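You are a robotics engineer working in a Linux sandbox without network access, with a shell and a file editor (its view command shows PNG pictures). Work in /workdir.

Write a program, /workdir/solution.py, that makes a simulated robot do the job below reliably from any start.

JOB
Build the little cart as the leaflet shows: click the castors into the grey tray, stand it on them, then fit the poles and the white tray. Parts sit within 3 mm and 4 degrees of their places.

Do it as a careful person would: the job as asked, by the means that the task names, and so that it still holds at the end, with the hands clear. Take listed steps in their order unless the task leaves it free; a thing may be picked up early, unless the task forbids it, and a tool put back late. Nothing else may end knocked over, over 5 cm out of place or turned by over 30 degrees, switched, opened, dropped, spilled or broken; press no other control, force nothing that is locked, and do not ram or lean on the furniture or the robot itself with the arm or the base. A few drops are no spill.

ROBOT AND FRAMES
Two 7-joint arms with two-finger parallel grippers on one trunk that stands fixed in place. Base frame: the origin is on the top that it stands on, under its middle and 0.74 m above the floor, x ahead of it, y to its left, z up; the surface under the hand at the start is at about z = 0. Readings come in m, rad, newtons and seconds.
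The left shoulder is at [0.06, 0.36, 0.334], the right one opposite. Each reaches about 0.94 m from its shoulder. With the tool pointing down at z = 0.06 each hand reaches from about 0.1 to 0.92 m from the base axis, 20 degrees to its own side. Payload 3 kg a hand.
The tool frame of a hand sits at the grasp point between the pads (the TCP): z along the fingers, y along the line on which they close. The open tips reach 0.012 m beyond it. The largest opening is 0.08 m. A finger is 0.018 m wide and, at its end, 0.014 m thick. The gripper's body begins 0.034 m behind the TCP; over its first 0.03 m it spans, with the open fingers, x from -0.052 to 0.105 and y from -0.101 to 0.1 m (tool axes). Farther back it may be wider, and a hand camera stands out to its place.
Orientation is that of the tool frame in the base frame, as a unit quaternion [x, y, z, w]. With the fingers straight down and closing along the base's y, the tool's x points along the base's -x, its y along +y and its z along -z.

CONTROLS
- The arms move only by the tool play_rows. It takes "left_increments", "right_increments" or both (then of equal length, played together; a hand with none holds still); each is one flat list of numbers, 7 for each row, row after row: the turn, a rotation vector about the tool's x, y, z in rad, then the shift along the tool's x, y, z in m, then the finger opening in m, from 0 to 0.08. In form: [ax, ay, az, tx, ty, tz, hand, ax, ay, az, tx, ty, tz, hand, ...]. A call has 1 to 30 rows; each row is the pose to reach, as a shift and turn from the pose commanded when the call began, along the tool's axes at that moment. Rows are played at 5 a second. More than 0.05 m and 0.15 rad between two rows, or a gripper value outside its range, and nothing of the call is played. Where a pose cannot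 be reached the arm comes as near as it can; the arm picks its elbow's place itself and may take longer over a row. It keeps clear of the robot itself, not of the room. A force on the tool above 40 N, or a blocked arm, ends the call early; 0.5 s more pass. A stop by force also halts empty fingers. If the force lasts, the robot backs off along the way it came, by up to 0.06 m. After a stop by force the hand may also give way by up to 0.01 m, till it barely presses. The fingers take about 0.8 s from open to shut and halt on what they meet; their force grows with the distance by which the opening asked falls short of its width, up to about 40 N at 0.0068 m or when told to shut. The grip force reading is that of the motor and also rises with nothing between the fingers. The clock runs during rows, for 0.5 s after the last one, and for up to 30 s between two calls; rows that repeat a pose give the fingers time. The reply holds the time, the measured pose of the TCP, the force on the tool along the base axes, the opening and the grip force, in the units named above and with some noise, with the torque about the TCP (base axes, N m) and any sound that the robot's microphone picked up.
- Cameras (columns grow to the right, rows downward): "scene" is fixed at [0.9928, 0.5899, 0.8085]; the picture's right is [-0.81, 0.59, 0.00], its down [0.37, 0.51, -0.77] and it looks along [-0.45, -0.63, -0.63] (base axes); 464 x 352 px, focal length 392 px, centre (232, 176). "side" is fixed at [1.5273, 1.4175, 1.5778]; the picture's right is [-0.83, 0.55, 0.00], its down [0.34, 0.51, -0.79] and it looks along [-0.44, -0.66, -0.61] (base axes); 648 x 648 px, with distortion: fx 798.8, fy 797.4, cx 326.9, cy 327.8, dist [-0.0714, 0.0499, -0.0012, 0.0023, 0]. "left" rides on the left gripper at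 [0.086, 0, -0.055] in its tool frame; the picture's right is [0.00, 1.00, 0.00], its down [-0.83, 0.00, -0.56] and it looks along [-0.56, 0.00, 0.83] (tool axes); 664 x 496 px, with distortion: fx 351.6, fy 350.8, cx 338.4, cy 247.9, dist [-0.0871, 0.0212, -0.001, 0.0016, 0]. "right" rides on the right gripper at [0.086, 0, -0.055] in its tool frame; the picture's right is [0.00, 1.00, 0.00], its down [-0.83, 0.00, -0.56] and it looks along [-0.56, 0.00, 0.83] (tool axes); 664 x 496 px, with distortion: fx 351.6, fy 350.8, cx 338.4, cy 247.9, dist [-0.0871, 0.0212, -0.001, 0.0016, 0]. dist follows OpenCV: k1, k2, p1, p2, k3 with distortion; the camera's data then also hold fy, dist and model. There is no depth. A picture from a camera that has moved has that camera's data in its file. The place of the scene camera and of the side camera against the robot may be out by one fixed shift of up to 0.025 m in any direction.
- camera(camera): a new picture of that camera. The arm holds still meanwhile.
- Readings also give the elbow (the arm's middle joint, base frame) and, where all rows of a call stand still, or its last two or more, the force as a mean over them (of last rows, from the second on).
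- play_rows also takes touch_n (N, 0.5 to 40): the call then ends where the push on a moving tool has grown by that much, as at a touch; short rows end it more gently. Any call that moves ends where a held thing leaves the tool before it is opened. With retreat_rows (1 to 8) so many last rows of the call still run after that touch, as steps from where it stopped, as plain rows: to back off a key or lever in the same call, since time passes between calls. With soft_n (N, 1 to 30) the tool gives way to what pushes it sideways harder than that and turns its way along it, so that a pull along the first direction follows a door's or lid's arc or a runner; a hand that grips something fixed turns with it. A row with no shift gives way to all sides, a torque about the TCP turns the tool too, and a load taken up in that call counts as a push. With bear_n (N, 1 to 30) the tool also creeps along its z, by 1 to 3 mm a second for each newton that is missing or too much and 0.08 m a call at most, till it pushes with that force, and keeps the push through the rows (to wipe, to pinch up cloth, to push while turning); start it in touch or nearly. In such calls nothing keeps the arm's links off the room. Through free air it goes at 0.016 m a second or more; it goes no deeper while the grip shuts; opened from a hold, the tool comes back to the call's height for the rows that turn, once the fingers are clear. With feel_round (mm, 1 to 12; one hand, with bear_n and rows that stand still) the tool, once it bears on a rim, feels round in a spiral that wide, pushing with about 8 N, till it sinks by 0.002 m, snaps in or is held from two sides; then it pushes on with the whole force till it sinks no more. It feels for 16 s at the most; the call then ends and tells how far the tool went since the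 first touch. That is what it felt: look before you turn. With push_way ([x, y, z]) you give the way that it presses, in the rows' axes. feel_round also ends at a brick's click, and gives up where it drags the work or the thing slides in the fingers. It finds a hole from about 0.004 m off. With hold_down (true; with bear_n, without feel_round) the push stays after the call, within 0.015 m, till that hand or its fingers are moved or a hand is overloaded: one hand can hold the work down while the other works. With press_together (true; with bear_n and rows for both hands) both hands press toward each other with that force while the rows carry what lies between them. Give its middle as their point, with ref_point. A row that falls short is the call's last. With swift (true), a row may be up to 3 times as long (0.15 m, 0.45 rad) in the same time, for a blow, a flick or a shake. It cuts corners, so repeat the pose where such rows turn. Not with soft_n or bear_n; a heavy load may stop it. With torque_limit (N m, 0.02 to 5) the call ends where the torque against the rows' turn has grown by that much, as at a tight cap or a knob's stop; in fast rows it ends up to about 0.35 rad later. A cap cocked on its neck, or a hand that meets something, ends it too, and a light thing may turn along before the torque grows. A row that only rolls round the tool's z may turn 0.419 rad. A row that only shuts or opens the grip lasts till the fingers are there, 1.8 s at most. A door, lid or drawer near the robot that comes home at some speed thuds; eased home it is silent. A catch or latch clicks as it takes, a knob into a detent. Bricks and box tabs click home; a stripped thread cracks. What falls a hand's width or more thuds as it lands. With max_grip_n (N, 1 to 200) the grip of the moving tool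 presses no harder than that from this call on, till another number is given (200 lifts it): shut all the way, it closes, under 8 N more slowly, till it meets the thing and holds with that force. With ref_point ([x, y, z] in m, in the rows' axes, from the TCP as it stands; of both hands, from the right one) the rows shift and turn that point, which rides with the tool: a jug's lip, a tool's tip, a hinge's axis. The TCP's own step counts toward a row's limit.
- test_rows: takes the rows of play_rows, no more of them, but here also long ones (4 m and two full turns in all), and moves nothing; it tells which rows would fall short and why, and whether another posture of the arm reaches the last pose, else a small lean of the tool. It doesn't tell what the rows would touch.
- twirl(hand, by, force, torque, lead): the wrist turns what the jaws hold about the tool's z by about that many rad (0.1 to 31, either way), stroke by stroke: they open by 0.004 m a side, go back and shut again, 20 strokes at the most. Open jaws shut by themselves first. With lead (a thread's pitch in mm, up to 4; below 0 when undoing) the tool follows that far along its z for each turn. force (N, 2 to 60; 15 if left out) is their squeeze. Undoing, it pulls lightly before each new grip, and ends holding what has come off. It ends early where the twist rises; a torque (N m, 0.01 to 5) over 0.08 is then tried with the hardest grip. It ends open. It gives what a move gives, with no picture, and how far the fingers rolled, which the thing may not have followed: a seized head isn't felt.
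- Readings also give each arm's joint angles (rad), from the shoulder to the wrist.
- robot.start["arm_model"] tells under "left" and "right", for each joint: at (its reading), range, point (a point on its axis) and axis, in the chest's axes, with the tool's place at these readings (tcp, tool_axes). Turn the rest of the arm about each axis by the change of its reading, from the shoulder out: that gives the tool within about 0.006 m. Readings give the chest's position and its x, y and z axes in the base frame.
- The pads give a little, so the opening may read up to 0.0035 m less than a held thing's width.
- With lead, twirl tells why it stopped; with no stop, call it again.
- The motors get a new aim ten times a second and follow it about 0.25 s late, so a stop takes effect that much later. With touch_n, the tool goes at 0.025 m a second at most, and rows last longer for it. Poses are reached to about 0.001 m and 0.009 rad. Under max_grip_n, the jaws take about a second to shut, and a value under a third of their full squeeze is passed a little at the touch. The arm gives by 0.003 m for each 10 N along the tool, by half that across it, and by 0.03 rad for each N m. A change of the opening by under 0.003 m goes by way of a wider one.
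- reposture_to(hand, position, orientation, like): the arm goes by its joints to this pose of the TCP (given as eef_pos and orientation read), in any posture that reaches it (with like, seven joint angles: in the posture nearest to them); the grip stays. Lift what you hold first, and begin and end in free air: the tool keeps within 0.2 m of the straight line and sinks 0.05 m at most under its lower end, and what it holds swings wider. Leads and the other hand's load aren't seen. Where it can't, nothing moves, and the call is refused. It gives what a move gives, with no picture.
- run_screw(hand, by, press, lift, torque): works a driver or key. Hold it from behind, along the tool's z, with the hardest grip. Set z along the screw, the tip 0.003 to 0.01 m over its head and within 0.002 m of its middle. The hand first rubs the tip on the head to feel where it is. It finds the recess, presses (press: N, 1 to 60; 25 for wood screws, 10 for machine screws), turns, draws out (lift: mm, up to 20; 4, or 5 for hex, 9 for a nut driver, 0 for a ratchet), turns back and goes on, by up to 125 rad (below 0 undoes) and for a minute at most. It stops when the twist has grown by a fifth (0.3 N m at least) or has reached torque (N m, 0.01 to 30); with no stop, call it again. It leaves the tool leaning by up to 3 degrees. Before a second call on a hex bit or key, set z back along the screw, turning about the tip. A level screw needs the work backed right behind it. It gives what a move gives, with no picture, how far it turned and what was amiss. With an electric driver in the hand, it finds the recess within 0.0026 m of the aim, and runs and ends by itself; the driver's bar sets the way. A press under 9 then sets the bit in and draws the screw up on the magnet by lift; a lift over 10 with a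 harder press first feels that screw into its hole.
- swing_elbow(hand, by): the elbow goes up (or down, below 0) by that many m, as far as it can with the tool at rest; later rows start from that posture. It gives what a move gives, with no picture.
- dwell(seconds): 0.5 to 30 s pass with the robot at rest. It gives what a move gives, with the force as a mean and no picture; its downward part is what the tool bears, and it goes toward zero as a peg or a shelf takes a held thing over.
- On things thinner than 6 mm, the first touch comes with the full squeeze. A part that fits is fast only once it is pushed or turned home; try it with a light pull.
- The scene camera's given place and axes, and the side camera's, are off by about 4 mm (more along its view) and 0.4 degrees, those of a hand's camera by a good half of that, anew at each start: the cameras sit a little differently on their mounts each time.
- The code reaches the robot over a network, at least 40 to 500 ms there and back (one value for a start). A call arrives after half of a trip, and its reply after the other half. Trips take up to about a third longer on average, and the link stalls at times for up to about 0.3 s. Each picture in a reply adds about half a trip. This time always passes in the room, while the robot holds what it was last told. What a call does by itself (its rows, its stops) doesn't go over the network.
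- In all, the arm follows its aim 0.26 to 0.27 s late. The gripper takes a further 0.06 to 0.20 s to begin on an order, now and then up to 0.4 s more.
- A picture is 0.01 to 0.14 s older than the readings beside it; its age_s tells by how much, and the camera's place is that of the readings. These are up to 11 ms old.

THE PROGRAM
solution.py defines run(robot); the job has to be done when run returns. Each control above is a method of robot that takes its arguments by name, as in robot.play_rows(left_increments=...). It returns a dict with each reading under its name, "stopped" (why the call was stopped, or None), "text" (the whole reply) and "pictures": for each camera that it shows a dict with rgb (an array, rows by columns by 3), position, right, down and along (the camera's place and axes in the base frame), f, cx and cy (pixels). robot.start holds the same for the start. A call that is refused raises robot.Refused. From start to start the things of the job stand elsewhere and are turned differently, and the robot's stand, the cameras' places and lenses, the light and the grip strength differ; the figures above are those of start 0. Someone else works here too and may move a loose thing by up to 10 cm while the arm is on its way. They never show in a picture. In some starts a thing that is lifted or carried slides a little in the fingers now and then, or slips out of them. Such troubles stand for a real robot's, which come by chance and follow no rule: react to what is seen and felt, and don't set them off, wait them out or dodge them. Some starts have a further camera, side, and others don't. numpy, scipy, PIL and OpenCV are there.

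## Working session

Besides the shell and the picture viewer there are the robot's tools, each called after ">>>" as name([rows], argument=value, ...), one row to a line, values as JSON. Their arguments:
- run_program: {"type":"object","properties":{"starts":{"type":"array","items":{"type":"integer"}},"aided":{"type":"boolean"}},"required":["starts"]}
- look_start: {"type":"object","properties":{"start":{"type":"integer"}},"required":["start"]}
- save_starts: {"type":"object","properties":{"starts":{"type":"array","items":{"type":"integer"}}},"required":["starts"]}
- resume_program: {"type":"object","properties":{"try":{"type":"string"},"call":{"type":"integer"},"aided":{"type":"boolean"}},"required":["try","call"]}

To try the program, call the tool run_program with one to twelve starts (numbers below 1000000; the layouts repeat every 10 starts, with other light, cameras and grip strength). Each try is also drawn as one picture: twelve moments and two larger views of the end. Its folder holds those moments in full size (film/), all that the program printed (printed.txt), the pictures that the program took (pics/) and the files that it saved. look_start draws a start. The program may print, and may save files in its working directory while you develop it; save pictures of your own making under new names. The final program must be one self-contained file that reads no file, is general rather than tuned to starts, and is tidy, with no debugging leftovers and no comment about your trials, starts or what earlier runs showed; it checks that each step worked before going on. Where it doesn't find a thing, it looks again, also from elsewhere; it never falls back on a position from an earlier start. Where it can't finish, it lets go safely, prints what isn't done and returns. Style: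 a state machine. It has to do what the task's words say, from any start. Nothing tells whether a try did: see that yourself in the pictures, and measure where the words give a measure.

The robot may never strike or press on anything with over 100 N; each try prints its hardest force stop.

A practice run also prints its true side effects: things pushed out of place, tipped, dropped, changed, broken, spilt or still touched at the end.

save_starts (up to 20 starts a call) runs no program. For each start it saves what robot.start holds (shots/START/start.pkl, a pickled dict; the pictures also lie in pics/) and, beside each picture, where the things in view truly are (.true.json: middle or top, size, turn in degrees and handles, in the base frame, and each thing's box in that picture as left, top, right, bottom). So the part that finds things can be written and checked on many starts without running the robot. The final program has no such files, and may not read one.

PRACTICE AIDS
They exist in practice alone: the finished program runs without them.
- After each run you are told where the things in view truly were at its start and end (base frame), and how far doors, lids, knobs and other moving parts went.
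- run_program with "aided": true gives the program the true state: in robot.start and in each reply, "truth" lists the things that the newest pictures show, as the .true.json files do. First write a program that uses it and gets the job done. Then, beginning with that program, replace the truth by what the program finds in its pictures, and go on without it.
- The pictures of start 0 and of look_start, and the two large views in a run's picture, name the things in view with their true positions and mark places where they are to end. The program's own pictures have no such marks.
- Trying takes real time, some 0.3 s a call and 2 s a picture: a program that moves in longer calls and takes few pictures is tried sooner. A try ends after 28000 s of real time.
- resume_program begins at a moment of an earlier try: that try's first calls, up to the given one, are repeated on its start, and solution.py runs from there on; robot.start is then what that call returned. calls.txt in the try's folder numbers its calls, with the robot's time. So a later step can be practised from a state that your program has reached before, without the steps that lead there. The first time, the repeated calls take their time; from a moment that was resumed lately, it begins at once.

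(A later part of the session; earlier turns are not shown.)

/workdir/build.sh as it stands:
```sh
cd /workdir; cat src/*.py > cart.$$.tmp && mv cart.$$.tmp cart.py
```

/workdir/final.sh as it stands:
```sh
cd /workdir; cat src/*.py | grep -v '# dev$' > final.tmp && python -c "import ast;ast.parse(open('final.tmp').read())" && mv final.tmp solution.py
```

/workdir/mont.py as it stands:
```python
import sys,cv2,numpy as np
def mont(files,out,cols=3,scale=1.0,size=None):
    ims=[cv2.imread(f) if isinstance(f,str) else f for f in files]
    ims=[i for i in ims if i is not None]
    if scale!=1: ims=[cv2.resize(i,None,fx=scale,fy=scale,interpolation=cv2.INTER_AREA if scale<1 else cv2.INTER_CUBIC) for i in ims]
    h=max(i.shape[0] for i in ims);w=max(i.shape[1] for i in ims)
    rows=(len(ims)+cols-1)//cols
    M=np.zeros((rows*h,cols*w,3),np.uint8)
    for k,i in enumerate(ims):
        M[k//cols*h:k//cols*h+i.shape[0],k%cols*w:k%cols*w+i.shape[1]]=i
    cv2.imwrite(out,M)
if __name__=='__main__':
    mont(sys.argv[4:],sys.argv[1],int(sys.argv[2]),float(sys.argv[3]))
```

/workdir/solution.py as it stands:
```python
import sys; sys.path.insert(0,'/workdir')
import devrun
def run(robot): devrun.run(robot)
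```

```bash
cd /workdir && cat src/d_search.py
```

```text
# --------------------------------------------------------------------------- searching

CELL = 0.004
CELLS = np.dstack(np.meshgrid(np.arange(0.1, 0.9, CELL), np.arange(-0.85, 0.75, CELL), indexing="ij"))


def from_above(pictures, height, measure, screens=()):
    """For each picture, the measure at the cells of a level plane; masked where they are hidden."""
    points = np.dstack([CELLS, np.full(CELLS.shape[:2], height)])
    return np.ma.array([p.read(measure(p), p.project(points)) for p in pictures],
                       mask=[~p.shows(points, screens) for p in pictures])


def tablelike(picture):
    return picture.share_of(picture.lens.table)


def woodlike(picture):
    return picture.share_of(WOOD)


def plasticlike(picture):
    return 1 - np.maximum(tablelike(picture), woodlike(picture))


def covered(pictures, points):
    """Whether neither wood nor table shows at these points in any picture."""
    return all(p.read(plasticlike(p), p.project(points)).mean() > 0.25 for p in pictures if p.shows(points).all())


def rectangles(image, half, count):
    """The poses of the best few rectangles that are bright within and dark all round."""
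    reach = int((np.hypot(*half) + 0.03) / CELL)
    spots = np.dstack(np.mgrid[-reach:reach + 1, -reach:reach + 1]) * CELL
    yaws, scores = np.arange(0, 180, 4), []
    for yaw in yaws:
        beyond = (np.abs(spots @ turn(Z, yaw)[:2, :2]) - half).max(-1)
        within, around = (beyond < 0) * (1 + 2.0 * (beyond > -0.02)), (beyond > 0) & (beyond < 0.02)
        scores.append(cv2.filter2D(image, -1, within / within.sum() - around / around.sum()))
    best, found = np.max(scores, 0), []
    for _ in range(count):
        cell = np.unravel_index(best.argmax(), best.shape)
        found.append(pose([*CELLS[cell], 0], turn(Z, yaws[np.argmax(scores, 0)[cell]])))
        best[np.linalg.norm(CELLS - CELLS[cell], axis=-1) < 0.12] = -1
    return found


def search(model, pictures, measure, height, half, stances, taken=(), sigmas=FLAT):
    """Find a thing with a rectangular outline at this height that stands in one of the stances, away from taken places.

    Returns its pose and support.  Each picture also judges by itself, since the cameras may not agree yet.
    """
    def judged(guess):
        singles = [[picture] for picture in pictures if picture.inside(picture.project(guess[:3, 3]), 60)]
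        fits = [fit(model, guess, chosen, sigmas, 0.01) for chosen in [pictures] + singles]
        return fits[0][0], np.mean([share for _, share in fits])

    image = from_above(pictures, height, measure).mean(0).filled(0.3).astype(np.float32)
    guesses = [spot @ stance for spot in rectangles(image, half, 3) for stance in stances]
    return best_of(judged(guess) for guess in guesses if all(np.linalg.norm(guess[:3, 3] - p) > 0.075 for p in taken))


def unlike_tray(picture, pixels, darker_by):
    """How far each pixel is darker, or else creamier, than the tray that shows at some pixels; from 0 to 1."""
    red, blue, level = np.moveaxis(picture.colours - np.median(picture.read(picture.colours, pixels), 0), -1, 0)
    return np.clip(np.maximum((-darker_by - level) / 0.25, (red - blue - 0.06) / 0.05), 0, 1)


def paints_in(picture, around, screens, by_tint):
    """How much better than its surroundings each pixel near a point matches each of a castor's paints.

    The light paint is told from the dark one by its tint, or else by its brightness.
    """
    red = np.clip((picture.tint[..., 0] - 0.3) / 0.15, 0, 1)
    plastic = np.clip(2 * plasticlike(picture) - 0.5, 0, 1) * (1 - red)
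    square = np.array(list(itertools.product(np.arange(-0.06, 0.06, 0.002), repeat=2)))
    patch, radii = around + square @ picture.frame.T[:2, :3], np.linalg.norm(square, axis=1)
    pixels, open_to_view = picture.project(patch), picture.shows(patch, screens)
    own, beside = pixels[open_to_view & (radii < 0.028)], pixels[open_to_view & (radii > 0.04)]
    tray = beside[picture.read(plastic, beside) > 0.9]
    if len(tray) > 0.3 * len(beside):
        plastic = plastic * unlike_tray(picture, tray, 0.2)
    if by_tint:
        light = np.clip((picture.tint @ (1, -1) - 0.01) / 0.06, 0, 1)
    else:
        level = picture.colours[..., 2]
        levels = picture.read(level, own)[picture.read(plastic, own) > 0.5]
        light = np.clip((level - np.percentile(levels if len(levels) else level, 90) + 0.75) / 0.35, 0, 1)
    paints = 2 * np.dstack([plastic * (1 - light), plastic * light - 3 * red, plastic, red]).astype(np.float32) - 1
    paints -= (picture.read(paints, beside) + 1).clip(0).sum(0) / max(2 * len(beside), 1)
    for pixel in pixels[~open_to_view].astype(int):
        cv2.circle(paints, tuple(pixel), 4, (0, 0, 0, 0), -1)
    return paints


def castor_likeness(rotations, centres, views):
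    """How well castors at these poses match the colours of the pictures; 1 at best."""
    points, normals, kinds = CASTOR_PAINT[:, :3], CASTOR_PAINT[:, 3:6], CASTOR_PAINT[:, 6].astype(int)
    total = 0
    for picture, paints in views:
        eyes = np.einsum("fij,fi->fj", rotations, picture.eye - centres)[:, None]
        facing = np.maximum(unit(eyes)[:, 0] @ normals.T, 0)
        facing[:, kinds >= 2] *= ~HOOD.hides(eyes, points[kinds >= 2])
        facing[:, kinds == 1] *= ~TAB.hides(eyes, points[kinds == 1], 1.5 * MM)
        pixels = picture.project(points @ rotations.transpose(0, 2, 1) + centres[:, None])
        total += (picture.read(paints, pixels)[:, np.arange(len(kinds)), kinds] * facing).sum(1) / facing.sum(1)
    return total / len(views)


def climb(judge, rotations, centres, stride, swing, flip):
    """Let poses wander toward a better score while the worse ones are given up; returns them, the best first.

    They move by about a stride and a swing (rad) at first.  The flip scales their axes to a twin that looks alike.
    """
    random, scores = np.random.default_rng(1), judge(rotations, centres)
    for survivors, size in zip(np.geomspace(700, 6, 50).astype(int), np.geomspace(1, 0.2, 50)):
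        count = max(survivors, 120)
        kept = np.resize(np.argsort(-scores)[:survivors], count)
        rotations, centres, scores = rotations[kept], centres[kept], scores[kept]
        turned = rotations @ Rotation.from_rotvec(random.normal(size=(count, 3)) * swing * size).as_matrix()
        turned[random.random(count) < 0.1] *= flip
        moved = centres + random.normal(size=(count, 3)) * stride * size
        tried = judge(turned, moved)
        better = tried > scores
        rotations[better], centres[better], scores[better] = turned[better], moved[better], tried[better]
    return [pose(centres[k], rotations[k]) for k in np.argsort(-scores)]


def match_castor(near, pictures, screens, floors, by_tint):
    """The pose of a castor on the floors near a point, and its support: first by its colours, then by its edges."""
    views = [(picture, paints_in(picture, near, screens, by_tint)) for picture in pictures]
    floors = [floor for floor in floors if floor.distance(near) < 0.06]

    def judge(rotations, centres):
        room = np.min([floor.distance(centres) for floor in floors] + [centres[:, 2]], axis=0)
        return castor_likeness(rotations, centres, views) - 50 * np.maximum(0.017 - room, 0)

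    random = np.random.default_rng(0)
    starts = (Rotation.from_quat(random.normal(size=(1500, 4))).as_matrix(),
              near + random.normal(size=(1500, 3)) * (0.006, 0.006, 0.002))
    guesses = climb(judge, *starts, 0.004, 0.2, (-1, -1, 1))
    fits = [fit(CASTOR, guess, pictures, FREE, 0.002, screens) for guess in guesses[:4]]
    best = max(fits, key=lambda found: found[1] + judge(found[0][None, :3, :3], found[0][None, :3, 3])[0])
    return best_of([best, fit(CASTOR, best[0], pictures, FREE, 0.002, screens)])


def locate_castor(near, pictures, screens, floors):
    """The best of several such matches, each round the likeliest place so far."""
    found = []
    for by_tint in (True, False, True):
        found.append(match_castor(near, pictures, screens, floors, by_tint))
        frame, share = best_of(found)
        near = np.r_[frame[:2, 3], near[2]]
        if share > 0.75:
            break
    return frame, share


def under(points, grid):
    """The values of a grid of cells under these points."""
    return Picture.read(grid.astype(np.float32), (points[..., 1::-1] - CELLS[0, 0, ::-1]) / CELL)


def over_table(picture, table, screens):
    """The pixels that look at the table, past the screens."""
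    rays = picture.rays(np.dstack(np.meshgrid(*(np.arange(0.5, size + 1, 2) for size in picture.size))))
    ground = picture.eye - rays * picture.eye[2] / np.minimum(rays[..., 2:], -0.1)
    shown = under(ground, cv2.erode(table, np.ones((5, 5)))) > 0.9
    shown[shown] = picture.shows(ground[shown], grown(screens, 0.002))
    return shown.repeat(2, 0).repeat(2, 1)[:picture.size[1], :picture.size[0]]


def cover_in(picture, table, screens):
    """For every other pixel: 1 where unexplained plastic hides the table, -1 where table or wood shows, else 0."""
    plastic = np.clip(2 * plasticlike(picture) - 0.5, 0, 1)
    return np.float32(plastic * over_table(picture, table, screens) + plastic - 1)[::2, ::2].copy()


def sum_within(image, groups):
    """The sum of an image over the outlines of some groups of pixels."""
    mask = np.zeros(image.shape, np.uint8)
    for pixels in groups:
        cv2.fillConvexPoly(mask, cv2.convexHull(pixels), 1)
    return cv2.mean(image, mask)[0] * cv2.countNonZero(mask)


def locate_tray(model, wheels, pictures, table, screens, floors):
    """The pose of a tray that lies or leans anyhow, and its support.  Its wheels are solids in its frame.

    It is to hide as much as it can of what is not explained, and none of the table.  The poses
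    that climb toward this count their height from where they would rest on the floors.  The best
    is then fitted to the edges, with several leans and with either side up.
    """
    centred, ground = inverse(model.hull.frame), heights(floors)
    skins = [model.hull.moved(centred).skin(0.03)[0]] + [wheel.moved(centred).skin(0.016)[0] for wheel in wheels]
    points, splits = np.vstack(skins), np.cumsum([len(skin) for skin in skins[:-1]], dtype=int)
    feet = np.vstack([points, apply(centred, np.vstack([POSTS, POSTS - model.height * Z]))])
    covers = [cover_in(picture, table, screens) for picture in pictures]

    def resting(rotations, centres):
        spots = feet @ rotations.transpose(0, 2, 1) + centres[:, None] * (1, 1, 0)
        return np.column_stack([centres[:, :2], (under(spots, ground) - spots[..., 2]).max(1) + centres[:, 2].clip(0)])

    def judge(rotations, centres):
        spots = points @ rotations.transpose(0, 2, 1) + resting(rotations, centres)[:, None]
        sums = [[sum_within(cover, np.split(pixels, splits)) for pixels in np.int32(picture.project(spots) / 2 + 0.5)]
                for picture, cover in zip(pictures, covers)]
        return np.sum(sums, 0) * np.exp(-0.5 * np.abs(centres[:, 2]))

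    def fitted(guess, spread):
        return fit(model, guess, pictures, FREE, spread, screens + [wheel.moved(guess) for wheel in wheels])

    random, spots, count = np.random.default_rng(0), np.insert(CELLS[table > 0], 2, 0.03, 1), 2000
    weights = sum(p.read(cover, p.project(spots) / 2) for p, cover in zip(pictures, covers)).clip(0.01) ** 2
    centres = spots[random.choice(len(spots), count, p=weights / weights.sum())]
    centres[:, 2] = random.uniform(-0.5, 0.2, count).clip(0)
    angles = np.column_stack([random.uniform(-np.pi, np.pi, count), random.normal(0, 0.2, count),
                              random.normal(0, 0.5, count) + np.pi * random.integers(2, size=count)])
    best = climb(judge, Rotation.from_euler("ZYX", angles).as_matrix(), centres, 0.015, 0.12, (1, -1, -1))[0]
    middle = pose(resting(best[None, :3, :3], best[None, :3, 3])[0], best[:3, :3])
    fits = [fitted(middle @ pose(rotation=turn(Y, pitch) @ turn(X, roll + side)) @ centred, 0.007)
            for side, pitch, roll in itertools.product((0, 180), (-6, 0, 6), (-10, 0, 10))]
    fits.sort(key=lambda found: -found[1])
    return best_of(fitted(frame, 0.004) for frame, _ in fits[:3])


def sharp_edges(picture, table, screens):
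    """The sharp edges of plastic or metal that show over the table and beside the screens.

    Returns the rays to the ends of the straight ones, and for each pixel the doubled direction
    of its edge and whether plastic or metal shows there.
    """
    shown = over_table(picture, table, screens)
    plastic = np.uint8(plasticlike(picture) > 0.5)
    fine, broad = (np.array([cv2.Sobel(image, -1, *order, scale=1 / 8) for order in ((1, 0), (0, 1))])
                   for image in (picture.colours, cv2.GaussianBlur(picture.colours, (0, 0), 2)))
    dx, dy = fine * np.clip(2 - 2.2 * (fine * broad).sum((0, 3)) / ((fine ** 2).sum((0, 3)) + 1e-9), 0, 1)[..., None]
    crests = cv2.Canny(np.int16(dx * 1000), np.int16(dy * 1000), 8, 16, L2gradient=True)
    crests *= shown * cv2.dilate(plastic, np.ones((7, 7)))
    stretches = cv2.HoughLinesP(crests, 1, np.pi / 360, 25, minLineLength=30, maxLineGap=4)
    doubled = np.dstack([(dx ** 2 - dy ** 2).sum(-1), (2 * dx * dy).sum(-1)]) * (crests > 0)[..., None]
    doubled = doubled / (np.linalg.norm(doubled, axis=-1, keepdims=True) + 0.012 ** 2)
    doubled = 4 * cv2.GaussianBlur(doubled, (0, 0), 1.5)
    doubled /= np.maximum(np.linalg.norm(doubled, axis=-1, keepdims=True), 1)
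    return [] if stretches is None else picture.rays(stretches.reshape(-1, 2, 2)), np.dstack([doubled, plastic * shown])


def pole_likeness(ends, views, count, floors=()):
    """In how many views rods between these pairs of ends show above the floors, with both flanks on edges."""
    points = ends[:, :1] + (ends[:, 1:] - ends[:, :1]) * np.linspace(0, 1, count)[:, None]
    total = 0
    for picture, edges in views:
        aside = np.cross(unit(ends[:, 1:] - ends[:, :1]), unit(ends.mean(1, keepdims=True) - picture.eye))
        pixels = picture.project(np.array([points + side * POLE_RADIUS * unit(aside) for side in (-1, 1)]))
        x, y = unit(pixels[0, :, -1] - pixels[0, :, 0]).T[..., None]
        found = picture.read(edges, pixels)
        agreeing = np.maximum(found[..., 0] * (y * y - x * x) - found[..., 1] * 2 * x * y, 0)
        shown = picture.read(edges, pixels.mean(0))[..., 2] * np.minimum(2 * np.linalg.norm(aside, axis=-1), 1)
        for floor in floors:
            shown *= ~floor.hides(picture.eye, points)
        total = total + (shown * (agreeing.sum(0) / 6 + agreeing.min(0) * 2 / 3)).mean(1)
    return total


def locate_pole(pictures, table, screens, floors, solids):
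    """The likeliest pose of a pole that stands, lies or leans on the solids, and in how many views it shows.

    Each straight edge is tried as a flank at all heights.  The best rods then climb toward
    poses in which they match better and rest on something.
    """
    found = [sharp_edges(picture, table, screens) for picture in pictures]
    views = [(picture, edges) for picture, (_, edges) in zip(pictures, found)]
    levels = np.array(list(itertools.product(np.arange(POLE_RADIUS, 0.26, 0.007), repeat=2)))[..., None]
    ground, seeds = heights(floors), []
    for picture, (stretches, _) in zip(pictures, found):
        for rays in stretches:
            flanks = picture.eye + rays * (levels - picture.eye[2]) / np.minimum(rays[:, 2:], -0.1)
            ends = np.vstack([flanks + side * POLE_RADIUS * unit(np.cross(*rays)) for side in (-1, 1)])
            ends = ends[(np.linalg.norm(ends[:, 1] - ends[:, 0], axis=1) < POLE_LENGTH + 0.01)
                        & (ends[..., 2] > under(ends, ground)).all(1)]
            if len(ends):
                scores = pole_likeness(ends, views, 4)
                seeds.append((scores.max(), ends[scores.argmax()]))
    if not seeds:
        return pose(), 0.0

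    def rods(centres, directions):
        return centres[:, None] + unit(directions)[:, None] * np.array([[-0.5], [0.5]]) * POLE_LENGTH

    def merit(ends):
        spine = ends[:, :1] + (ends[:, 1:] - ends[:, :1]) * np.linspace(0.04, 0.96, 24)[:, None]
        gaps = np.min([solid.distance(spine) for solid in solids], axis=(0, 2)) - POLE_RADIUS
        return pole_likeness(ends, views, 24, floors) * np.exp(-np.maximum(np.abs(gaps) - 0.002, 0) / 0.02)

    seeds = np.array([ends for _, ends in sorted(seeds, key=lambda seed: -seed[0])[:24]])
    along = unit(seeds[:, 1] - seeds[:, 0])
    ends = np.vstack([rods(seeds.mean(1) + slide * along, along) for slide in np.arange(-0.08, 0.081, 0.008)])
    scores, random = merit(ends), np.random.default_rng(0)
    for survivors, size in zip(np.geomspace(100, 4, 24).astype(int), np.geomspace(0.005, 0.001, 24)):
        kept = np.resize(np.argsort(-scores)[:survivors], 100)
        ends, scores = ends[kept], scores[kept]
        tried = ends + random.normal(size=ends.shape) * size
        tried = rods(tried.mean(1), tried[:, 1] - tried[:, 0])
        merits = merit(tried)
        ends[merits > scores], scores = tried[merits > scores], np.maximum(scores, merits)
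    first, last = ends[scores.argmax()]
    return pose((first + last) / 2, axes(last - first)), float(scores.max())


def table_top(pictures):
    """The cells that belong to the table, what stands on it included."""
    green = (from_above(pictures, 0.0, tablelike).mean(0).filled(0) > 0.6).astype(np.uint8)
    green = cv2.morphologyEx(green, cv2.MORPH_OPEN, np.ones((4, 4)))
    count, labels, sizes, _ = cv2.connectedComponentsWithStats(green)
    large = np.isin(labels, [k for k in range(1, count) if sizes[k, cv2.CC_STAT_AREA] * CELL ** 2 > 0.01])
    if not large.any():
        raise Trouble("the table top does not show")
    top = cv2.fillConvexPoly(np.zeros_like(green), cv2.convexHull(cv2.findNonZero(large.astype(np.uint8))), 1)
    return np.pad(top[1:-1, 1:-1], 1)


def heights(floors):
    """How high each cell lies: on the table, or on the highest of these level slabs."""
    result = np.zeros(CELLS.shape[:2])
    for floor in floors:
        within = floor.distance(np.dstack([CELLS, np.full(result.shape, floor.frame[2, 3])])) < 0
        result[within] = np.maximum(result[within], floor.bounds[1, 2])
    return result


def grown(solids, by):
    return [Solid(solid.frame, solid.half + by, solid.is_rod) for solid in solids]


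def patches(layers, least_share, least_area):
    """The patches in which a measure is high in the mean of several pictures, as masks."""
    high = (np.ma.array(layers).mean(0).filled(0) > least_share).astype(np.uint8)
    count, labels = cv2.connectedComponents(cv2.morphologyEx(high, cv2.MORPH_OPEN, np.ones((3, 3))))
    return [labels == k for k in range(1, count) if (labels == k).sum() * CELL ** 2 > least_area]


def unexplained(pictures, table, ground, solids):
    """The patches where the table or the board is covered by something other than these solids, as lists of points."""
    points, layers = np.dstack([CELLS, ground + WHEEL_RADIUS]), []
    for p in pictures:
        behind = points + (points - p.eye) * WHEEL_RADIUS / (p.eye[2] - points[..., 2:])
        shown = under(behind, cv2.erode(table, np.ones((5, 5)))) > 0.9
        shown[shown] = p.shows(behind[shown], grown(solids, 0.004))
        layers.append(np.ma.array(p.read(plasticlike(p), p.project(points)), mask=~shown))
    return [points[patch] for patch in patches(layers, 0.55, 0.0002)]


def odd_patches(pictures, floor, solids):
    """The patches on a tray's floor that are red, or much darker or creamier than it, as lists of points."""
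    ground = heights([Solid(floor.frame, floor.half - (0.012, 0.012, 0))])
    points, layers = np.dstack([CELLS, ground + WHEEL_RADIUS]), []
    for p in pictures:
        shown = ground > 0
        shown[shown] = p.shows(points[shown], grown(solids, 0.004))
        if shown.sum() > 100:
            odd = np.maximum(unlike_tray(p, p.project(points[shown]), 0.45) * plasticlike(p), p.tint[..., 0] > 0.35)
            layers.append(np.ma.array(p.read(odd.astype(np.float32), p.project(points)), mask=~shown))
    return [points[patch] for patch in patches(layers, 0.45, 0.00015)] if layers else []
```

```bash
cd /workdir && sh build.sh && sh final.sh && python lint.py && grep -n "print(\|open(\|# dev" solution.py; cp solution.py /tmp/sol_v2.py
```

```text
unused arg edges_toward eye
long 0 lines 2683
2154:                print(f"{state.__name__}: {trouble}")
2672:        print("The cart is built." if self.built else f"Not done: {undone}.")
2679:            print(f"finish: {trouble}")
```

>>> run_program(starts=[90,91,92,93,94,95,96,97,98,99,100,101])

```text
start 90: the program ran to its end; ended at 325 s after 142 calls; force stops 0; side effects: none; picture: runs/043_start90/film.png
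truly, at the start (base frame, m): grey cart tray middle [0.459, -0.073, 0.021], turned 84.0 degrees; cart pole middle [0.465, -0.443, 0.099], turned 0.0 degrees; cart pole middle [0.465, -0.363, 0.099], turned 0.0 degrees; cart pole middle [0.395, -0.443, 0.099], turned 0.0 degrees; cart pole middle [0.395, -0.363, 0.099], turned 0.0 degrees; white cart tray middle [0.488, 0.26, 0.021], turned 114.0 degrees; castor middle [0.615, -0.443, 0.043], turned 90.0 degrees; castor middle [0.615, -0.363, 0.043], turned 90.0 degrees; castor middle [0.566, -0.53, 0.021], turned -118.0 degrees; castor middle [0.535, -0.363, 0.043], turned 90.0 degrees; cart parts board middle [0.51, -0.403, 0.02], turned 90.0 degrees
truly, at the end (base frame, m): grey cart tray middle [0.458, -0.073, 0.021], turned 84.0 degrees; cart pole middle [0.465, -0.443, 0.099], turned 0.0 degrees; cart pole middle [0.465, -0.363, 0.099], turned 0.0 degrees; cart pole middle [0.395, -0.443, 0.099], turned 0.0 degrees; cart pole middle [0.395, -0.363, 0.099], turned 0.0 degrees; white cart tray middle [0.488, 0.26, 0.021], turned 114.0 degrees; castor middle [0.357, -0.186, 0.06], turned 84.0 degrees; castor middle [0.51, -0.324, 0.038], turned -135.0 degrees; castor middle [0.566, -0.53, 0.021], turned -118.0 degrees; castor middle [0.535, -0.363, 0.043], turned 90.0 degrees; cart parts board middle [0.51, -0.403, 0.02], turned 90.0 degrees
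place: the right arm stopped: stopped in row 10 (right hand): the held thing left the tool; the commanded pose is now the measured one
fetch_castor: there is no way to take a castor
make_room: there is no way to make room at a castor
fetch_castor: there is no way to take a castor
make_room: there is no way to make room at a castor
fetch_castor: there is no way to take a castor
make_room: there is no way to make room at a castor
fetch_castor: there is no way to take a castor
make_room: there is no way to make room at a castor
fetch_castor: there is no way to take a castor
Not done: clicking in the castors, standing the grey tray on its castors, fitting the poles, fitting the white tray.

start 91: the program ran to its end; ended at 746 s after 334 calls; force stops 0; side effects: none; picture: runs/043_start91/film.png
truly, at the start (base frame, m): grey cart tray middle [0.5, -0.093, 0.021], turned 90.0 degrees; cart pole middle [0.465, -0.443, 0.099], turned 0.0 degrees; cart pole middle [0.465, -0.363, 0.099], turned 0.0 degrees; cart pole middle [0.395, -0.443, 0.099], turned 0.0 degrees; cart pole middle [0.395, -0.363, 0.099], turned 0.0 degrees; white cart tray middle [0.497, 0.303, 0.021], turned 136.0 degrees; castor middle [0.615, -0.443, 0.043], turned 90.0 degrees; castor middle [0.709, -0.186, 0.021], turned -6.0 degrees; castor middle [0.535, -0.443, 0.043], turned 90.0 degrees; castor middle [0.319, -0.521, 0.021], turned 83.0 degrees; cart parts board middle [0.51, -0.403, 0.02], turned 90.0 degrees; cart leaflet middle [0.17, -0.068, 0.133], turned 86.0 degrees
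truly, at the end (base frame, m): grey cart tray middle [0.48, -0.071, 0.068], turned -90.0 degrees; cart pole middle [0.403, 0.053, 0.155], turned -1.0 degrees; cart pole middle [0.401, -0.193, 0.155], turned 0.0 degrees; cart pole middle [0.559, 0.051, 0.155], turned -1.0 degrees; cart pole middle [0.557, -0.195, 0.155], turned -1.0 degrees; white cart tray middle [0.48, -0.071, 0.245], turned 89.0 degrees; castor middle [0.393, 0.053, 0.029], turned -91.0 degrees; castor middle [0.391, -0.193, 0.029], turned -90.0 degrees; castor middle [0.549, 0.052, 0.029], turned -90.0 degrees; castor middle [0.547, -0.194, 0.029], turned -91.0 degrees; cart parts board middle [0.51, -0.403, 0.02], turned 90.0 degrees
place: the right arm stopped: stopped in row 1 (right hand): the held thing left the tool; the commanded pose is now the measured one
The cart is built.

start 92: the program ran to its end; ended at 476 s after 221 calls; force stops 0; side effects: none; picture: runs/043_start92/film.png
truly, at the start (base frame, m): grey cart tray middle [0.483, -0.058, 0.021], turned 84.0 degrees; cart pole middle [0.465, -0.443, 0.099], turned 0.0 degrees; cart pole middle [0.465, -0.363, 0.099], turned 0.0 degrees; cart pole middle [0.395, -0.443, 0.099], turned 0.0 degrees; cart pole middle [0.395, -0.363, 0.099], turned 0.0 degrees; white cart tray middle [0.567, 0.244, 0.021], turned 4.0 degrees; castor middle [0.615, -0.443, 0.043], turned 90.0 degrees; castor middle [0.615, -0.363, 0.043], turned 90.0 degrees; castor middle [0.535, -0.443, 0.043], turned 90.0 degrees; castor middle [0.535, -0.363, 0.043], turned 90.0 degrees; cart parts board middle [0.51, -0.403, 0.02], turned 90.0 degrees
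truly, at the end (base frame, m): grey cart tray middle [0.479, -0.07, 0.068], turned -90.0 degrees; cart pole middle [0.4, 0.052, 0.155], turned 0.0 degrees; cart pole middle [0.402, -0.194, 0.155], turned 0.0 degrees; cart pole middle [0.556, 0.054, 0.155], turned 0.0 degrees; cart pole middle [0.558, -0.192, 0.155], turned 1.0 degrees; white cart tray middle [0.479, -0.07, 0.245], turned -90.0 degrees; castor middle [0.546, 0.054, 0.029], turned -89.0 degrees; castor middle [0.39, 0.052, 0.029], turned -90.0 degrees; castor middle [0.548, -0.192, 0.029], turned -89.0 degrees; castor middle [0.392, -0.194, 0.029], turned -89.0 degrees; cart parts board middle [0.51, -0.403, 0.02], turned 90.0 degrees
hand_over: the left arm stopped: stopped in row 25 (left hand): the held thing left the tool; the commanded pose is now the measured one
The cart is built.

start 93: the program ran to its end; ended at 949 s after 402 calls; force stops 0; side effects: none; picture: runs/043_start93/film.png
truly, at the start (base frame, m): grey cart tray middle [0.489, -0.087, 0.021], turned 90.0 degrees; cart pole middle [0.465, -0.443, 0.099], turned 0.0 degrees; cart pole middle [0.465, -0.363, 0.099], turned 0.0 degrees; cart pole middle [0.395, -0.443, 0.099], turned 0.0 degrees; cart pole middle [0.395, -0.363, 0.099], turned 0.0 degrees; white cart tray middle [0.531, 0.264, 0.021], turned 124.0 degrees; castor middle [0.615, -0.443, 0.043], turned 90.0 degrees; castor middle [0.328, -0.358, 0.016], turned -99.0 degrees; castor middle [0.535, -0.443, 0.043], turned 90.0 degrees; castor middle [0.547, -0.617, 0.021], turned -146.0 degrees; cart parts board middle [0.51, -0.403, 0.02], turned 90.0 degrees
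truly, at the end (base frame, m): grey cart tray middle [0.48, -0.092, 0.068], turned -90.0 degrees; cart pole middle [0.403, -0.215, 0.155], turned 0.0 degrees; cart pole middle [0.402, 0.031, 0.155], turned 0.0 degrees; cart pole middle [0.558, 0.032, 0.155], turned 0.0 degrees; cart pole middle [0.559, -0.214, 0.155], turned 0.0 degrees; white cart tray middle [0.48, -0.091, 0.245], turned 90.0 degrees; castor middle [0.392, 0.031, 0.029], turned -90.0 degrees; castor middle [0.393, -0.215, 0.029], turned -90.0 degrees; castor middle [0.548, 0.031, 0.029], turned -90.0 degrees; castor middle [0.549, -0.215, 0.029], turned -89.0 degrees; cart parts board middle [0.51, -0.403, 0.02], turned 90.0 degrees
fetch_castor: the castor is not where it was
fetch_castor: the right arm stopped: stopped in row 6 (right hand): the held thing left the tool; the commanded pose is now the measured one
The cart is built.

start 94: the program ran to its end; ended at 907 s after 415 calls; force stops 0; side effects: none; picture: runs/043_start94/film.png
truly, at the start (base frame, m): grey cart tray middle [0.468, -0.078, 0.021], turned 91.0 degrees; cart pole middle [0.465, -0.443, 0.099], turned 0.0 degrees; cart pole middle [0.465, -0.363, 0.099], turned 0.0 degrees; cart pole middle [0.395, -0.443, 0.099], turned 0.0 degrees; cart pole middle [0.395, -0.363, 0.099], turned 0.0 degrees; white cart tray middle [0.512, 0.326, 0.021], turned 25.0 degrees; castor middle [0.615, -0.443, 0.043], turned 90.0 degrees; castor middle [0.615, -0.363, 0.043], turned 90.0 degrees; castor middle [0.535, -0.443, 0.043], turned 90.0 degrees; castor middle [0.535, -0.363, 0.043], turned 90.0 degrees; cart parts board middle [0.51, -0.403, 0.02], turned 90.0 degrees; cart leaflet middle [0.201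, -0.009, 0.133], turned 91.0 degrees
truly, at the end (base frame, m): grey cart tray middle [0.48, -0.071, 0.068], turned -90.0 degrees; cart pole middle [0.402, 0.052, 0.155], turned 7.0 degrees; cart pole middle [0.402, -0.194, 0.155], turned 0.0 degrees; cart pole middle [0.558, 0.052, 0.155], turned 54.0 degrees; cart pole middle [0.558, -0.194, 0.155], turned 0.0 degrees; white cart tray middle [0.48, -0.071, 0.245], turned 90.0 degrees; castor middle [0.548, 0.052, 0.029], turned -89.0 degrees; castor middle [0.392, 0.052, 0.029], turned -90.0 degrees; castor middle [0.548, -0.194, 0.029], turned -89.0 degrees; castor middle [0.392, -0.194, 0.029], turned -90.0 degrees; cart parts board middle [0.51, -0.403, 0.02], turned 90.0 degrees
place: the right arm stopped: stopped in row 19 (right hand): the held thing left the tool; the commanded pose is now the measured one
place: the right arm stopped: stopped in row 12 (right hand): the held thing left the tool; the commanded pose is now the measured one
place: the right arm stopped: stopped in row 9 (right hand): the held thing left the tool; the commanded pose is now the measured one
fetch_castor: the right arm stopped: stopped in row 6 (right hand): the held thing left the tool; the commanded pose is now the measured one
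place: the right arm stopped: stopped in row 26 (right hand): the held thing left the tool; the commanded pose is now the measured one
place: the right arm stopped: stopped in row 21 (right hand): the held thing left the tool; the commanded pose is now the measured one
The cart is built.

start 95: the program ran to its end; ended at 631 s after 262 calls; force stops 0; side effects: none; picture: runs/043_start95/film.png
truly, at the start (base frame, m): grey cart tray middle [0.459, -0.08, 0.021], turned 90.0 degrees; cart pole middle [0.465, -0.443, 0.099], turned 0.0 degrees; cart pole middle [0.465, -0.363, 0.099], turned 0.0 degrees; cart pole middle [0.395, -0.443, 0.099], turned 0.0 degrees; cart pole middle [0.395, -0.363, 0.099], turned 0.0 degrees; white cart tray middle [0.569, 0.298, 0.021], turned -114.0 degrees; castor middle [0.615, -0.443, 0.043], turned 90.0 degrees; castor middle [0.694, -0.425, 0.021], turned 179.0 degrees; castor middle [0.445, -0.504, 0.022], turned -2.0 degrees; castor middle [0.535, -0.363, 0.043], turned 90.0 degrees; cart parts board middle [0.51, -0.403, 0.02], turned 90.0 degrees; cart leaflet middle [0.185, -0.087, 0.133], turned 89.0 degrees
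truly, at the end (base frame, m): grey cart tray middle [0.479, -0.072, 0.068], turned -90.0 degrees; cart pole middle [0.402, 0.051, 0.155], turned 0.0 degrees; cart pole middle [0.4, -0.195, 0.155], turned 0.0 degrees; cart pole middle [0.558, 0.05, 0.155], turned 0.0 degrees; cart pole middle [0.557, -0.195, 0.155], turned 0.0 degrees; white cart tray middle [0.479, -0.072, 0.245], turned -90.0 degrees; castor middle [0.392, 0.051, 0.029], turned -90.0 degrees; castor middle [0.391, -0.195, 0.029], turned -90.0 degrees; castor middle [0.547, -0.195, 0.029], turned -91.0 degrees; castor middle [0.548, 0.05, 0.029], turned -90.0 degrees; cart parts board middle [0.51, -0.402, 0.02], turned 90.0 degrees
The cart is built.

start 96: the program ran to its end; ended at 692 s after 281 calls; force stops 0; side effects: none; picture: runs/043_start96/film.png
truly, at the start (base frame, m): grey cart tray middle [0.5, -0.093, 0.021], turned 90.0 degrees; cart pole middle [0.465, -0.443, 0.099], turned 0.0 degrees; cart pole middle [0.465, -0.363, 0.099], turned 0.0 degrees; cart pole middle [0.395, -0.443, 0.099], turned 0.0 degrees; cart pole middle [0.395, -0.363, 0.099], turned 0.0 degrees; white cart tray middle [0.446, 0.237, 0.021], turned 9.0 degrees; castor middle [0.615, -0.443, 0.043], turned 90.0 degrees; castor middle [0.615, -0.363, 0.043], turned 90.0 degrees; castor middle [0.365, -0.616, 0.021], turned 133.0 degrees; castor middle [0.535, -0.363, 0.043], turned 90.0 degrees; cart parts board middle [0.51, -0.403, 0.02], turned 90.0 degrees
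truly, at the end (base frame, m): grey cart tray middle [0.481, -0.07, 0.068], turned -90.0 degrees; cart pole middle [0.403, -0.193, 0.155], turned 0.0 degrees; cart pole middle [0.403, 0.053, 0.155], turned 0.0 degrees; cart pole middle [0.559, -0.193, 0.155], turned 0.0 degrees; cart pole middle [0.559, 0.053, 0.155], turned 0.0 degrees; white cart tray middle [0.481, -0.07, 0.245], turned -90.0 degrees; castor middle [0.549, 0.053, 0.029], turned -90.0 degrees; castor middle [0.393, 0.053, 0.029], turned -90.0 degrees; castor middle [0.549, -0.193, 0.029], turned -91.0 degrees; castor middle [0.393, -0.193, 0.029], turned -90.0 degrees; cart parts board middle [0.51, -0.403, 0.02], turned 90.0 degrees
The cart is built.

start 97: the program ran to its end; ended at 612 s after 274 calls; force stops 0; side effects: none; picture: runs/043_start97/film.png
truly, at the start (base frame, m): grey cart tray middle [0.471, -0.125, 0.021], turned 88.0 degrees; cart pole middle [0.465, -0.493, 0.099], turned 0.0 degrees; cart pole middle [0.465, -0.413, 0.099], turned 0.0 degrees; cart pole middle [0.395, -0.493, 0.099], turned 0.0 degrees; cart pole middle [0.395, -0.413, 0.099], turned 0.0 degrees; white cart tray middle [0.464, 0.212, 0.021], turned -176.0 degrees; castor middle [0.615, -0.493, 0.043], turned 90.0 degrees; castor middle [0.571, -0.332, 0.021], turned 82.0 degrees; castor middle [0.535, -0.493, 0.043], turned 90.0 degrees; castor middle [0.449, -0.553, 0.022], turned -5.0 degrees; cart parts board middle [0.51, -0.453, 0.02], turned 90.0 degrees; cart leaflet middle [0.188, -0.03, 0.133], turned 94.0 degrees
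truly, at the end (base frame, m): grey cart tray middle [0.481, -0.07, 0.068], turned 90.0 degrees; cart pole middle [0.402, 0.052, 0.155], turned 0.0 degrees; cart pole middle [0.403, -0.194, 0.155], turned -7.0 degrees; cart pole middle [0.559, -0.193, 0.155], turned 1.0 degrees; cart pole middle [0.558, 0.053, 0.155], turned 0.0 degrees; white cart tray middle [0.481, -0.07, 0.245], turned -90.0 degrees; castor middle [0.569, -0.193, 0.029], turned 90.0 degrees; castor middle [0.412, 0.053, 0.029], turned 91.0 degrees; castor middle [0.413, -0.193, 0.029], turned 91.0 degrees; castor middle [0.568, 0.053, 0.029], turned 90.0 degrees; cart parts board middle [0.51, -0.453, 0.02], turned 90.0 degrees
The cart is built.

start 98: the program ran to its end; ended at 576 s after 258 calls; force stops 0; side effects: none; picture: runs/043_start98/film.png
truly, at the start (base frame, m): grey cart tray middle [0.469, -0.074, 0.021], turned 88.0 degrees; cart pole middle [0.465, -0.443, 0.099], turned 0.0 degrees; cart pole middle [0.465, -0.363, 0.099], turned 0.0 degrees; cart pole middle [0.395, -0.443, 0.099], turned 0.0 degrees; cart pole middle [0.395, -0.363, 0.099], turned 0.0 degrees; white cart tray middle [0.573, 0.276, 0.021], turned -81.0 degrees; castor middle [0.615, -0.443, 0.043], turned 90.0 degrees; castor middle [0.615, -0.363, 0.043], turned 90.0 degrees; castor middle [0.535, -0.443, 0.043], turned 90.0 degrees; castor middle [0.559, -0.554, 0.021], turned -120.0 degrees; cart parts board middle [0.51, -0.403, 0.02], turned 90.0 degrees; cart leaflet middle [0.213, 0.02, 0.133], turned 94.0 degrees
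truly, at the end (base frame, m): grey cart tray middle [0.479, -0.069, 0.068], turned 90.0 degrees; cart pole middle [0.401, 0.054, 0.155], turned 0.0 degrees; cart pole middle [0.401, -0.192, 0.155], turned 0.0 degrees; cart pole middle [0.557, 0.054, 0.155], turned 0.0 degrees; cart pole middle [0.557, -0.192, 0.155], turned 0.0 degrees; white cart tray middle [0.479, -0.069, 0.245], turned -90.0 degrees; castor middle [0.411, -0.192, 0.029], turned 90.0 degrees; castor middle [0.567, -0.192, 0.029], turned 90.0 degrees; castor middle [0.567, 0.054, 0.029], turned 90.0 degrees; castor middle [0.411, 0.054, 0.029], turned 90.0 degrees; cart parts board middle [0.51, -0.403, 0.02], turned 90.0 degrees
The cart is built.

start 99: the program ran to its end; ended at 832 s after 365 calls; force stops 0; side effects: none; picture: runs/043_start99/film.png
truly, at the start (base frame, m): grey cart tray middle [0.474, -0.077, 0.021], turned 87.0 degrees; cart pole middle [0.465, -0.443, 0.099], turned 0.0 degrees; cart pole middle [0.465, -0.363, 0.099], turned 0.0 degrees; cart pole middle [0.395, -0.443, 0.099], turned 0.0 degrees; cart pole middle [0.395, -0.363, 0.099], turned 0.0 degrees; white cart tray middle [0.513, 0.248, 0.021], turned -100.0 degrees; castor middle [0.615, -0.443, 0.043], turned 90.0 degrees; castor middle [0.615, -0.363, 0.043], turned 90.0 degrees; castor middle [0.535, -0.443, 0.043], turned 90.0 degrees; castor middle [0.366, -0.599, 0.021], turned 131.0 degrees; cart parts board middle [0.51, -0.403, 0.02], turned 90.0 degrees
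truly, at the end (base frame, m): grey cart tray middle [0.48, -0.089, 0.068], turned -90.0 degrees; cart pole middle [0.403, 0.034, 0.155], turned 0.0 degrees; cart pole middle [0.402, -0.212, 0.155], turned 0.0 degrees; cart pole middle [0.559, 0.033, 0.155], turned 0.0 degrees; cart pole middle [0.558, -0.213, 0.155], turned 0.0 degrees; white cart tray middle [0.481, -0.089, 0.245], turned -90.0 degrees; castor middle [0.549, 0.033, 0.029], turned -90.0 degrees; castor middle [0.393, 0.034, 0.029], turned -91.0 degrees; castor middle [0.392, -0.212, 0.029], turned -90.0 degrees; castor middle [0.548, -0.213, 0.029], turned -90.0 degrees; cart parts board middle [0.51, -0.403, 0.02], turned 90.0 degrees
place: the right arm stopped: stopped in row 8 (right hand): the held thing left the tool; the commanded pose is now the measured one
place: the right arm stopped: stopped in row 9 (right hand): the held thing left the tool; the commanded pose is now the measured one
fetch_castor: no further castor is found
fetch_castor: no further castor is found
place: the right arm stopped: stopped in row 13 (right hand): the held thing left the tool; the commanded pose is now the measured one
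The cart is built.

start 100: the program ran to its end; ended at 672 s after 284 calls; force stops 1, the hardest at 40 N; side effects: none; picture: runs/043_start100/film.png
truly, at the start (base frame, m): grey cart tray middle [0.459, -0.073, 0.021], turned 84.0 degrees; cart pole middle [0.465, -0.443, 0.099], turned 0.0 degrees; cart pole middle [0.465, -0.363, 0.099], turned 0.0 degrees; cart pole middle [0.395, -0.443, 0.099], turned 0.0 degrees; cart pole middle [0.395, -0.363, 0.099], turned 0.0 degrees; white cart tray middle [0.488, 0.26, 0.021], turned 114.0 degrees; castor middle [0.615, -0.443, 0.043], turned 90.0 degrees; castor middle [0.615, -0.363, 0.043], turned 90.0 degrees; castor middle [0.566, -0.53, 0.021], turned -118.0 degrees; castor middle [0.535, -0.363, 0.043], turned 90.0 degrees; cart parts board middle [0.51, -0.403, 0.02], turned 90.0 degrees; cart leaflet middle [0.175, -0.068, 0.133], turned 90.0 degrees
truly, at the end (base frame, m): grey cart tray middle [0.477, -0.07, 0.068], turned -90.0 degrees; cart pole middle [0.399, -0.193, 0.155], turned 1.0 degrees; cart pole middle [0.399, 0.053, 0.155], turned 0.0 degrees; cart pole middle [0.555, -0.193, 0.155], turned 1.0 degrees; cart pole middle [0.555, 0.053, 0.155], turned 0.0 degrees; white cart tray middle [0.477, -0.07, 0.245], turned 90.0 degrees; castor middle [0.545, 0.053, 0.029], turned -89.0 degrees; castor middle [0.389, 0.053, 0.029], turned -90.0 degrees; castor middle [0.545, -0.193, 0.029], turned -89.0 degrees; castor middle [0.389, -0.193, 0.029], turned -89.0 degrees; cart parts board middle [0.51, -0.403, 0.02], turned 90.0 degrees
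place: the right arm stopped: stopped in row 9 (right hand): the held thing left the tool; the commanded pose is now the measured one
The cart is built.

start 101: the program ran to its end; ended at 747 s after 337 calls; force stops 0; side effects: none; picture: runs/043_start101/film.png
truly, at the start (base frame, m): grey cart tray middle [0.5, -0.093, 0.021], turned 90.0 degrees; cart pole middle [0.465, -0.443, 0.099], turned 0.0 degrees; cart pole middle [0.465, -0.363, 0.099], turned 0.0 degrees; cart pole middle [0.395, -0.443, 0.099], turned 0.0 degrees; cart pole middle [0.395, -0.363, 0.099], turned 0.0 degrees; white cart tray middle [0.497, 0.303, 0.021], turned 136.0 degrees; castor middle [0.615, -0.443, 0.043], turned 90.0 degrees; castor middle [0.709, -0.186, 0.021], turned -6.0 degrees; castor middle [0.535, -0.443, 0.043], turned 90.0 degrees; castor middle [0.319, -0.521, 0.021], turned 83.0 degrees; cart parts board middle [0.51, -0.403, 0.02], turned 90.0 degrees; cart leaflet middle [0.17, -0.068, 0.133], turned 86.0 degrees
truly, at the end (base frame, m): grey cart tray middle [0.479, -0.072, 0.068], turned -90.0 degrees; cart pole middle [0.402, 0.052, 0.155], turned 0.0 degrees; cart pole middle [0.401, -0.194, 0.155], turned -1.0 degrees; cart pole middle [0.557, -0.195, 0.155], turned -31.0 degrees; cart pole middle [0.558, 0.051, 0.155], turned 0.0 degrees; white cart tray middle [0.479, -0.072, 0.245], turned -90.0 degrees; castor middle [0.392, 0.052, 0.029], turned -90.0 degrees; castor middle [0.39, -0.194, 0.029], turned -90.0 degrees; castor middle [0.548, 0.051, 0.029], turned -90.0 degrees; castor middle [0.546, -0.195, 0.029], turned -90.0 degrees; cart parts board middle [0.51, -0.403, 0.02], turned 90.0 degrees
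The cart is built.
```

View /workdir/runs/043_start90/film.png

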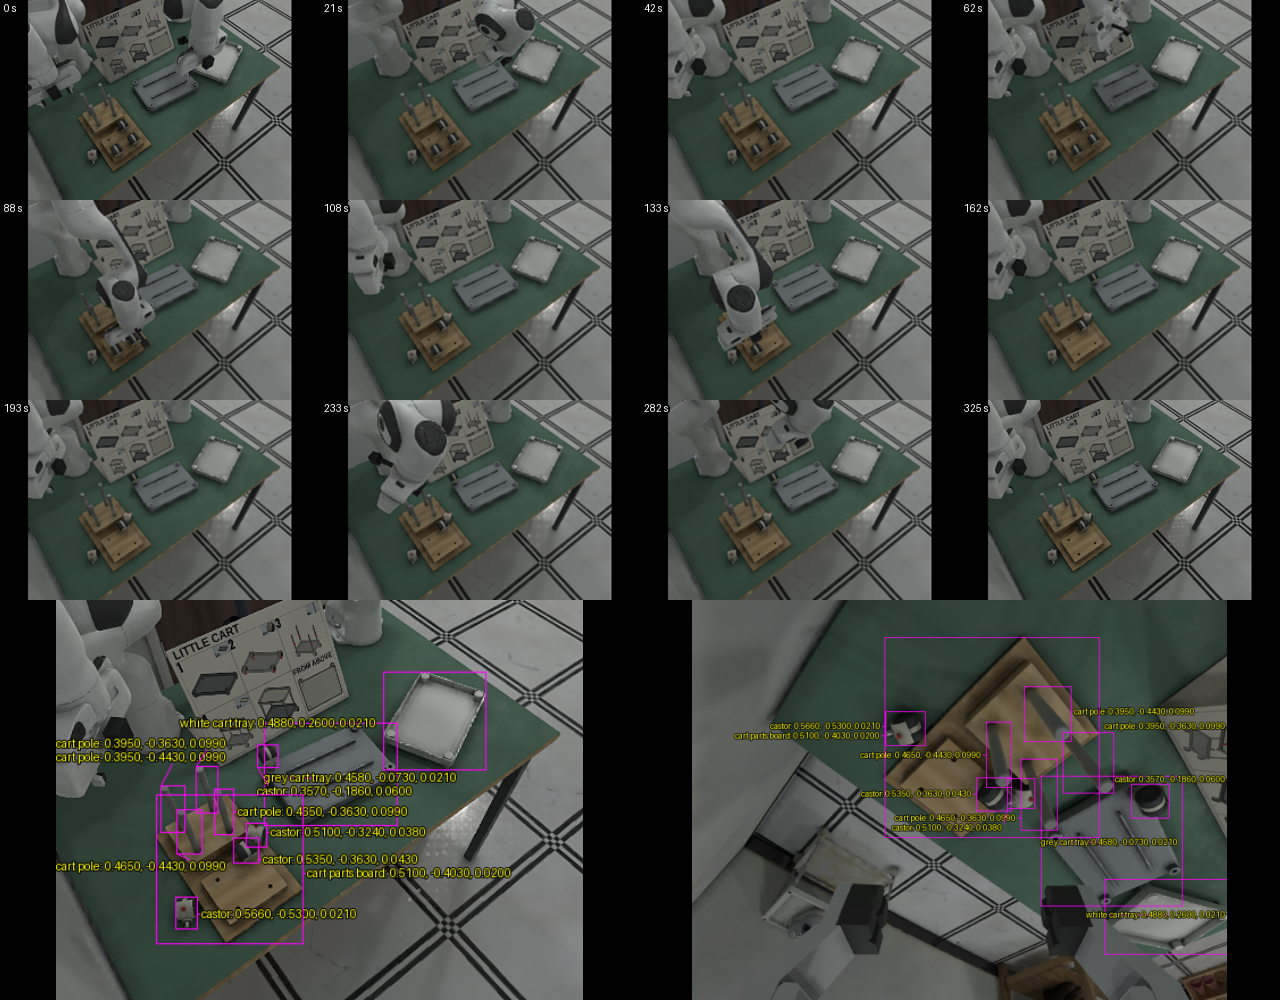

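```bash
cd /workdir && ls runs/043_start90 runs/043_start90/pics | head -70; cat off.py; head -5 runs/043_start99/calls.txt
```

```text
runs/043_start90:
calls.txt
film
film.png
pics
printed.txt
solution.py

runs/043_start90/pics:
000_left.json
000_left.png
000_right.json
000_right.png
000_scene.json
000_scene.png
000_side.json
000_side.png
002_left.json
002_left.png
005_left.json
005_left.png
009_right.json
009_right.png
011_right.json
011_right.png
014_right.json
014_right.png
016_right.json
016_right.png
019_right.json
019_right.png
021_right.json
021_right.png
024_right.json
024_right.png
029_left.json
029_left.png
031_left.json
031_left.png
034_left.json
034_left.png
036_left.json
036_left.png
039_left.json
039_left.png
045_right.json
045_right.png
048_right.json
048_right.png
062_left.json
062_left.png
065_left.json
065_left.png
069_right.json
069_right.png
071_right.json
071_right.png
074_right.json
074_right.png
076_right.json
076_right.png
083_right.json
083_right.png
093_left.json
093_left.png
095_left.json
095_left.png
099_right.json
099_right.png
101_right.json
import pickle,time,os
os.system('sh /workdir/build.sh')
from cart import *
import cart, dev
from mont import mont
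def load(path,lenses=None,most=int(os.environ.get("MOST",9999))):
    if os.path.exists(f'/workdir/runs/{path}/log.pks'):
        log=[]; f=open(f'/workdir/runs/{path}/log.pks','rb')
        try:
            while True: log.append(pickle.load(f))
        except (EOFError,pickle.UnpicklingError): pass
    else: log=pickle.load(open(f'/workdir/runs/{path}/log.pkl','rb'))
    lenses=lenses or {'left':Lens(),'right':Lens()}
    out=[]
    for l in log[:most]:
        h=l['cam']
        if h not in lenses: continue
        T=dev.pose_of(l['rd'],h); T[:3,3]=np.array(l['pic']['position'])-T[:3,:3]@CAMERA_AT
        p=Picture(l['pic'],lenses[h],T,[q.moved(T) for q in finger_solids(l['rd'][h+'_grip_width'])]); p.tag=l['tag']; p.call=l.get('call'); p.hand=h; p.truth=l['truth']; p.rd=l['rd']; p.data=l['pic']; out.append(p)
    return out,lenses
def truths(pics,name):
    out=[]
    for p in pics:
        for t in p.truth or []:
            if name in t['name'] and t['centre'] not in [a['centre'] for a in out]: out.append(t)
    return out
def draw(p,items,scale=2,crop=None,gain=1.0,screens=()):
    """items: (model, frame)"""
    im=np.clip(255*(p.rgb[...,::-1]*gain/255)**0.8,0,255).astype(np.uint8)
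    im=cv2.resize(im,None,fx=scale,fy=scale,interpolation=cv2.INTER_CUBIC); allp=[]
    for m,T in items:
        tc=inverse(p.frame)@T; s=Sighting(p,m,tc,0.0,screens); px=s.project(tc); ok=s.agreeing()>0.5
        for q,o in zip(px,ok):
            cv2.circle(im,tuple(int(round(v)) for v in (q+0.5)*scale-0.5),1,(0,255,0) if o else (0,0,255),-1)
        allp.append(px)
    if crop is not None:
        if np.isscalar(crop):
            a=np.vstack(allp); c=(a.min(0)+a.max(0))/2 if len(a) else p.size/2; crop=(c[0],c[1],crop)
        im=cv2.getRectSubPix(im,(int(2*crop[2]*scale),int(2*crop[2]*scale)),(float(int(crop[0]*scale)),float(int(crop[1]*scale))))
    return im
def desc(T): return f"{np.round(T[:3,3]*1000,2)} yaw {heading(T[:3,0]):.2f} z {np.round(T[:3,2],3)}"

def bgr(p,g=0.75): return np.clip(255*(p.rgb[...,::-1]/255)**g,0,255).astype(np.uint8)
np.set_printoptions(precision=4,suppress=True,linewidth=200)
1 3.1 s play_rows
2 3.2 s camera
3 6.4 s play_rows
4 6.5 s camera
5 9.8 s play_rows
```

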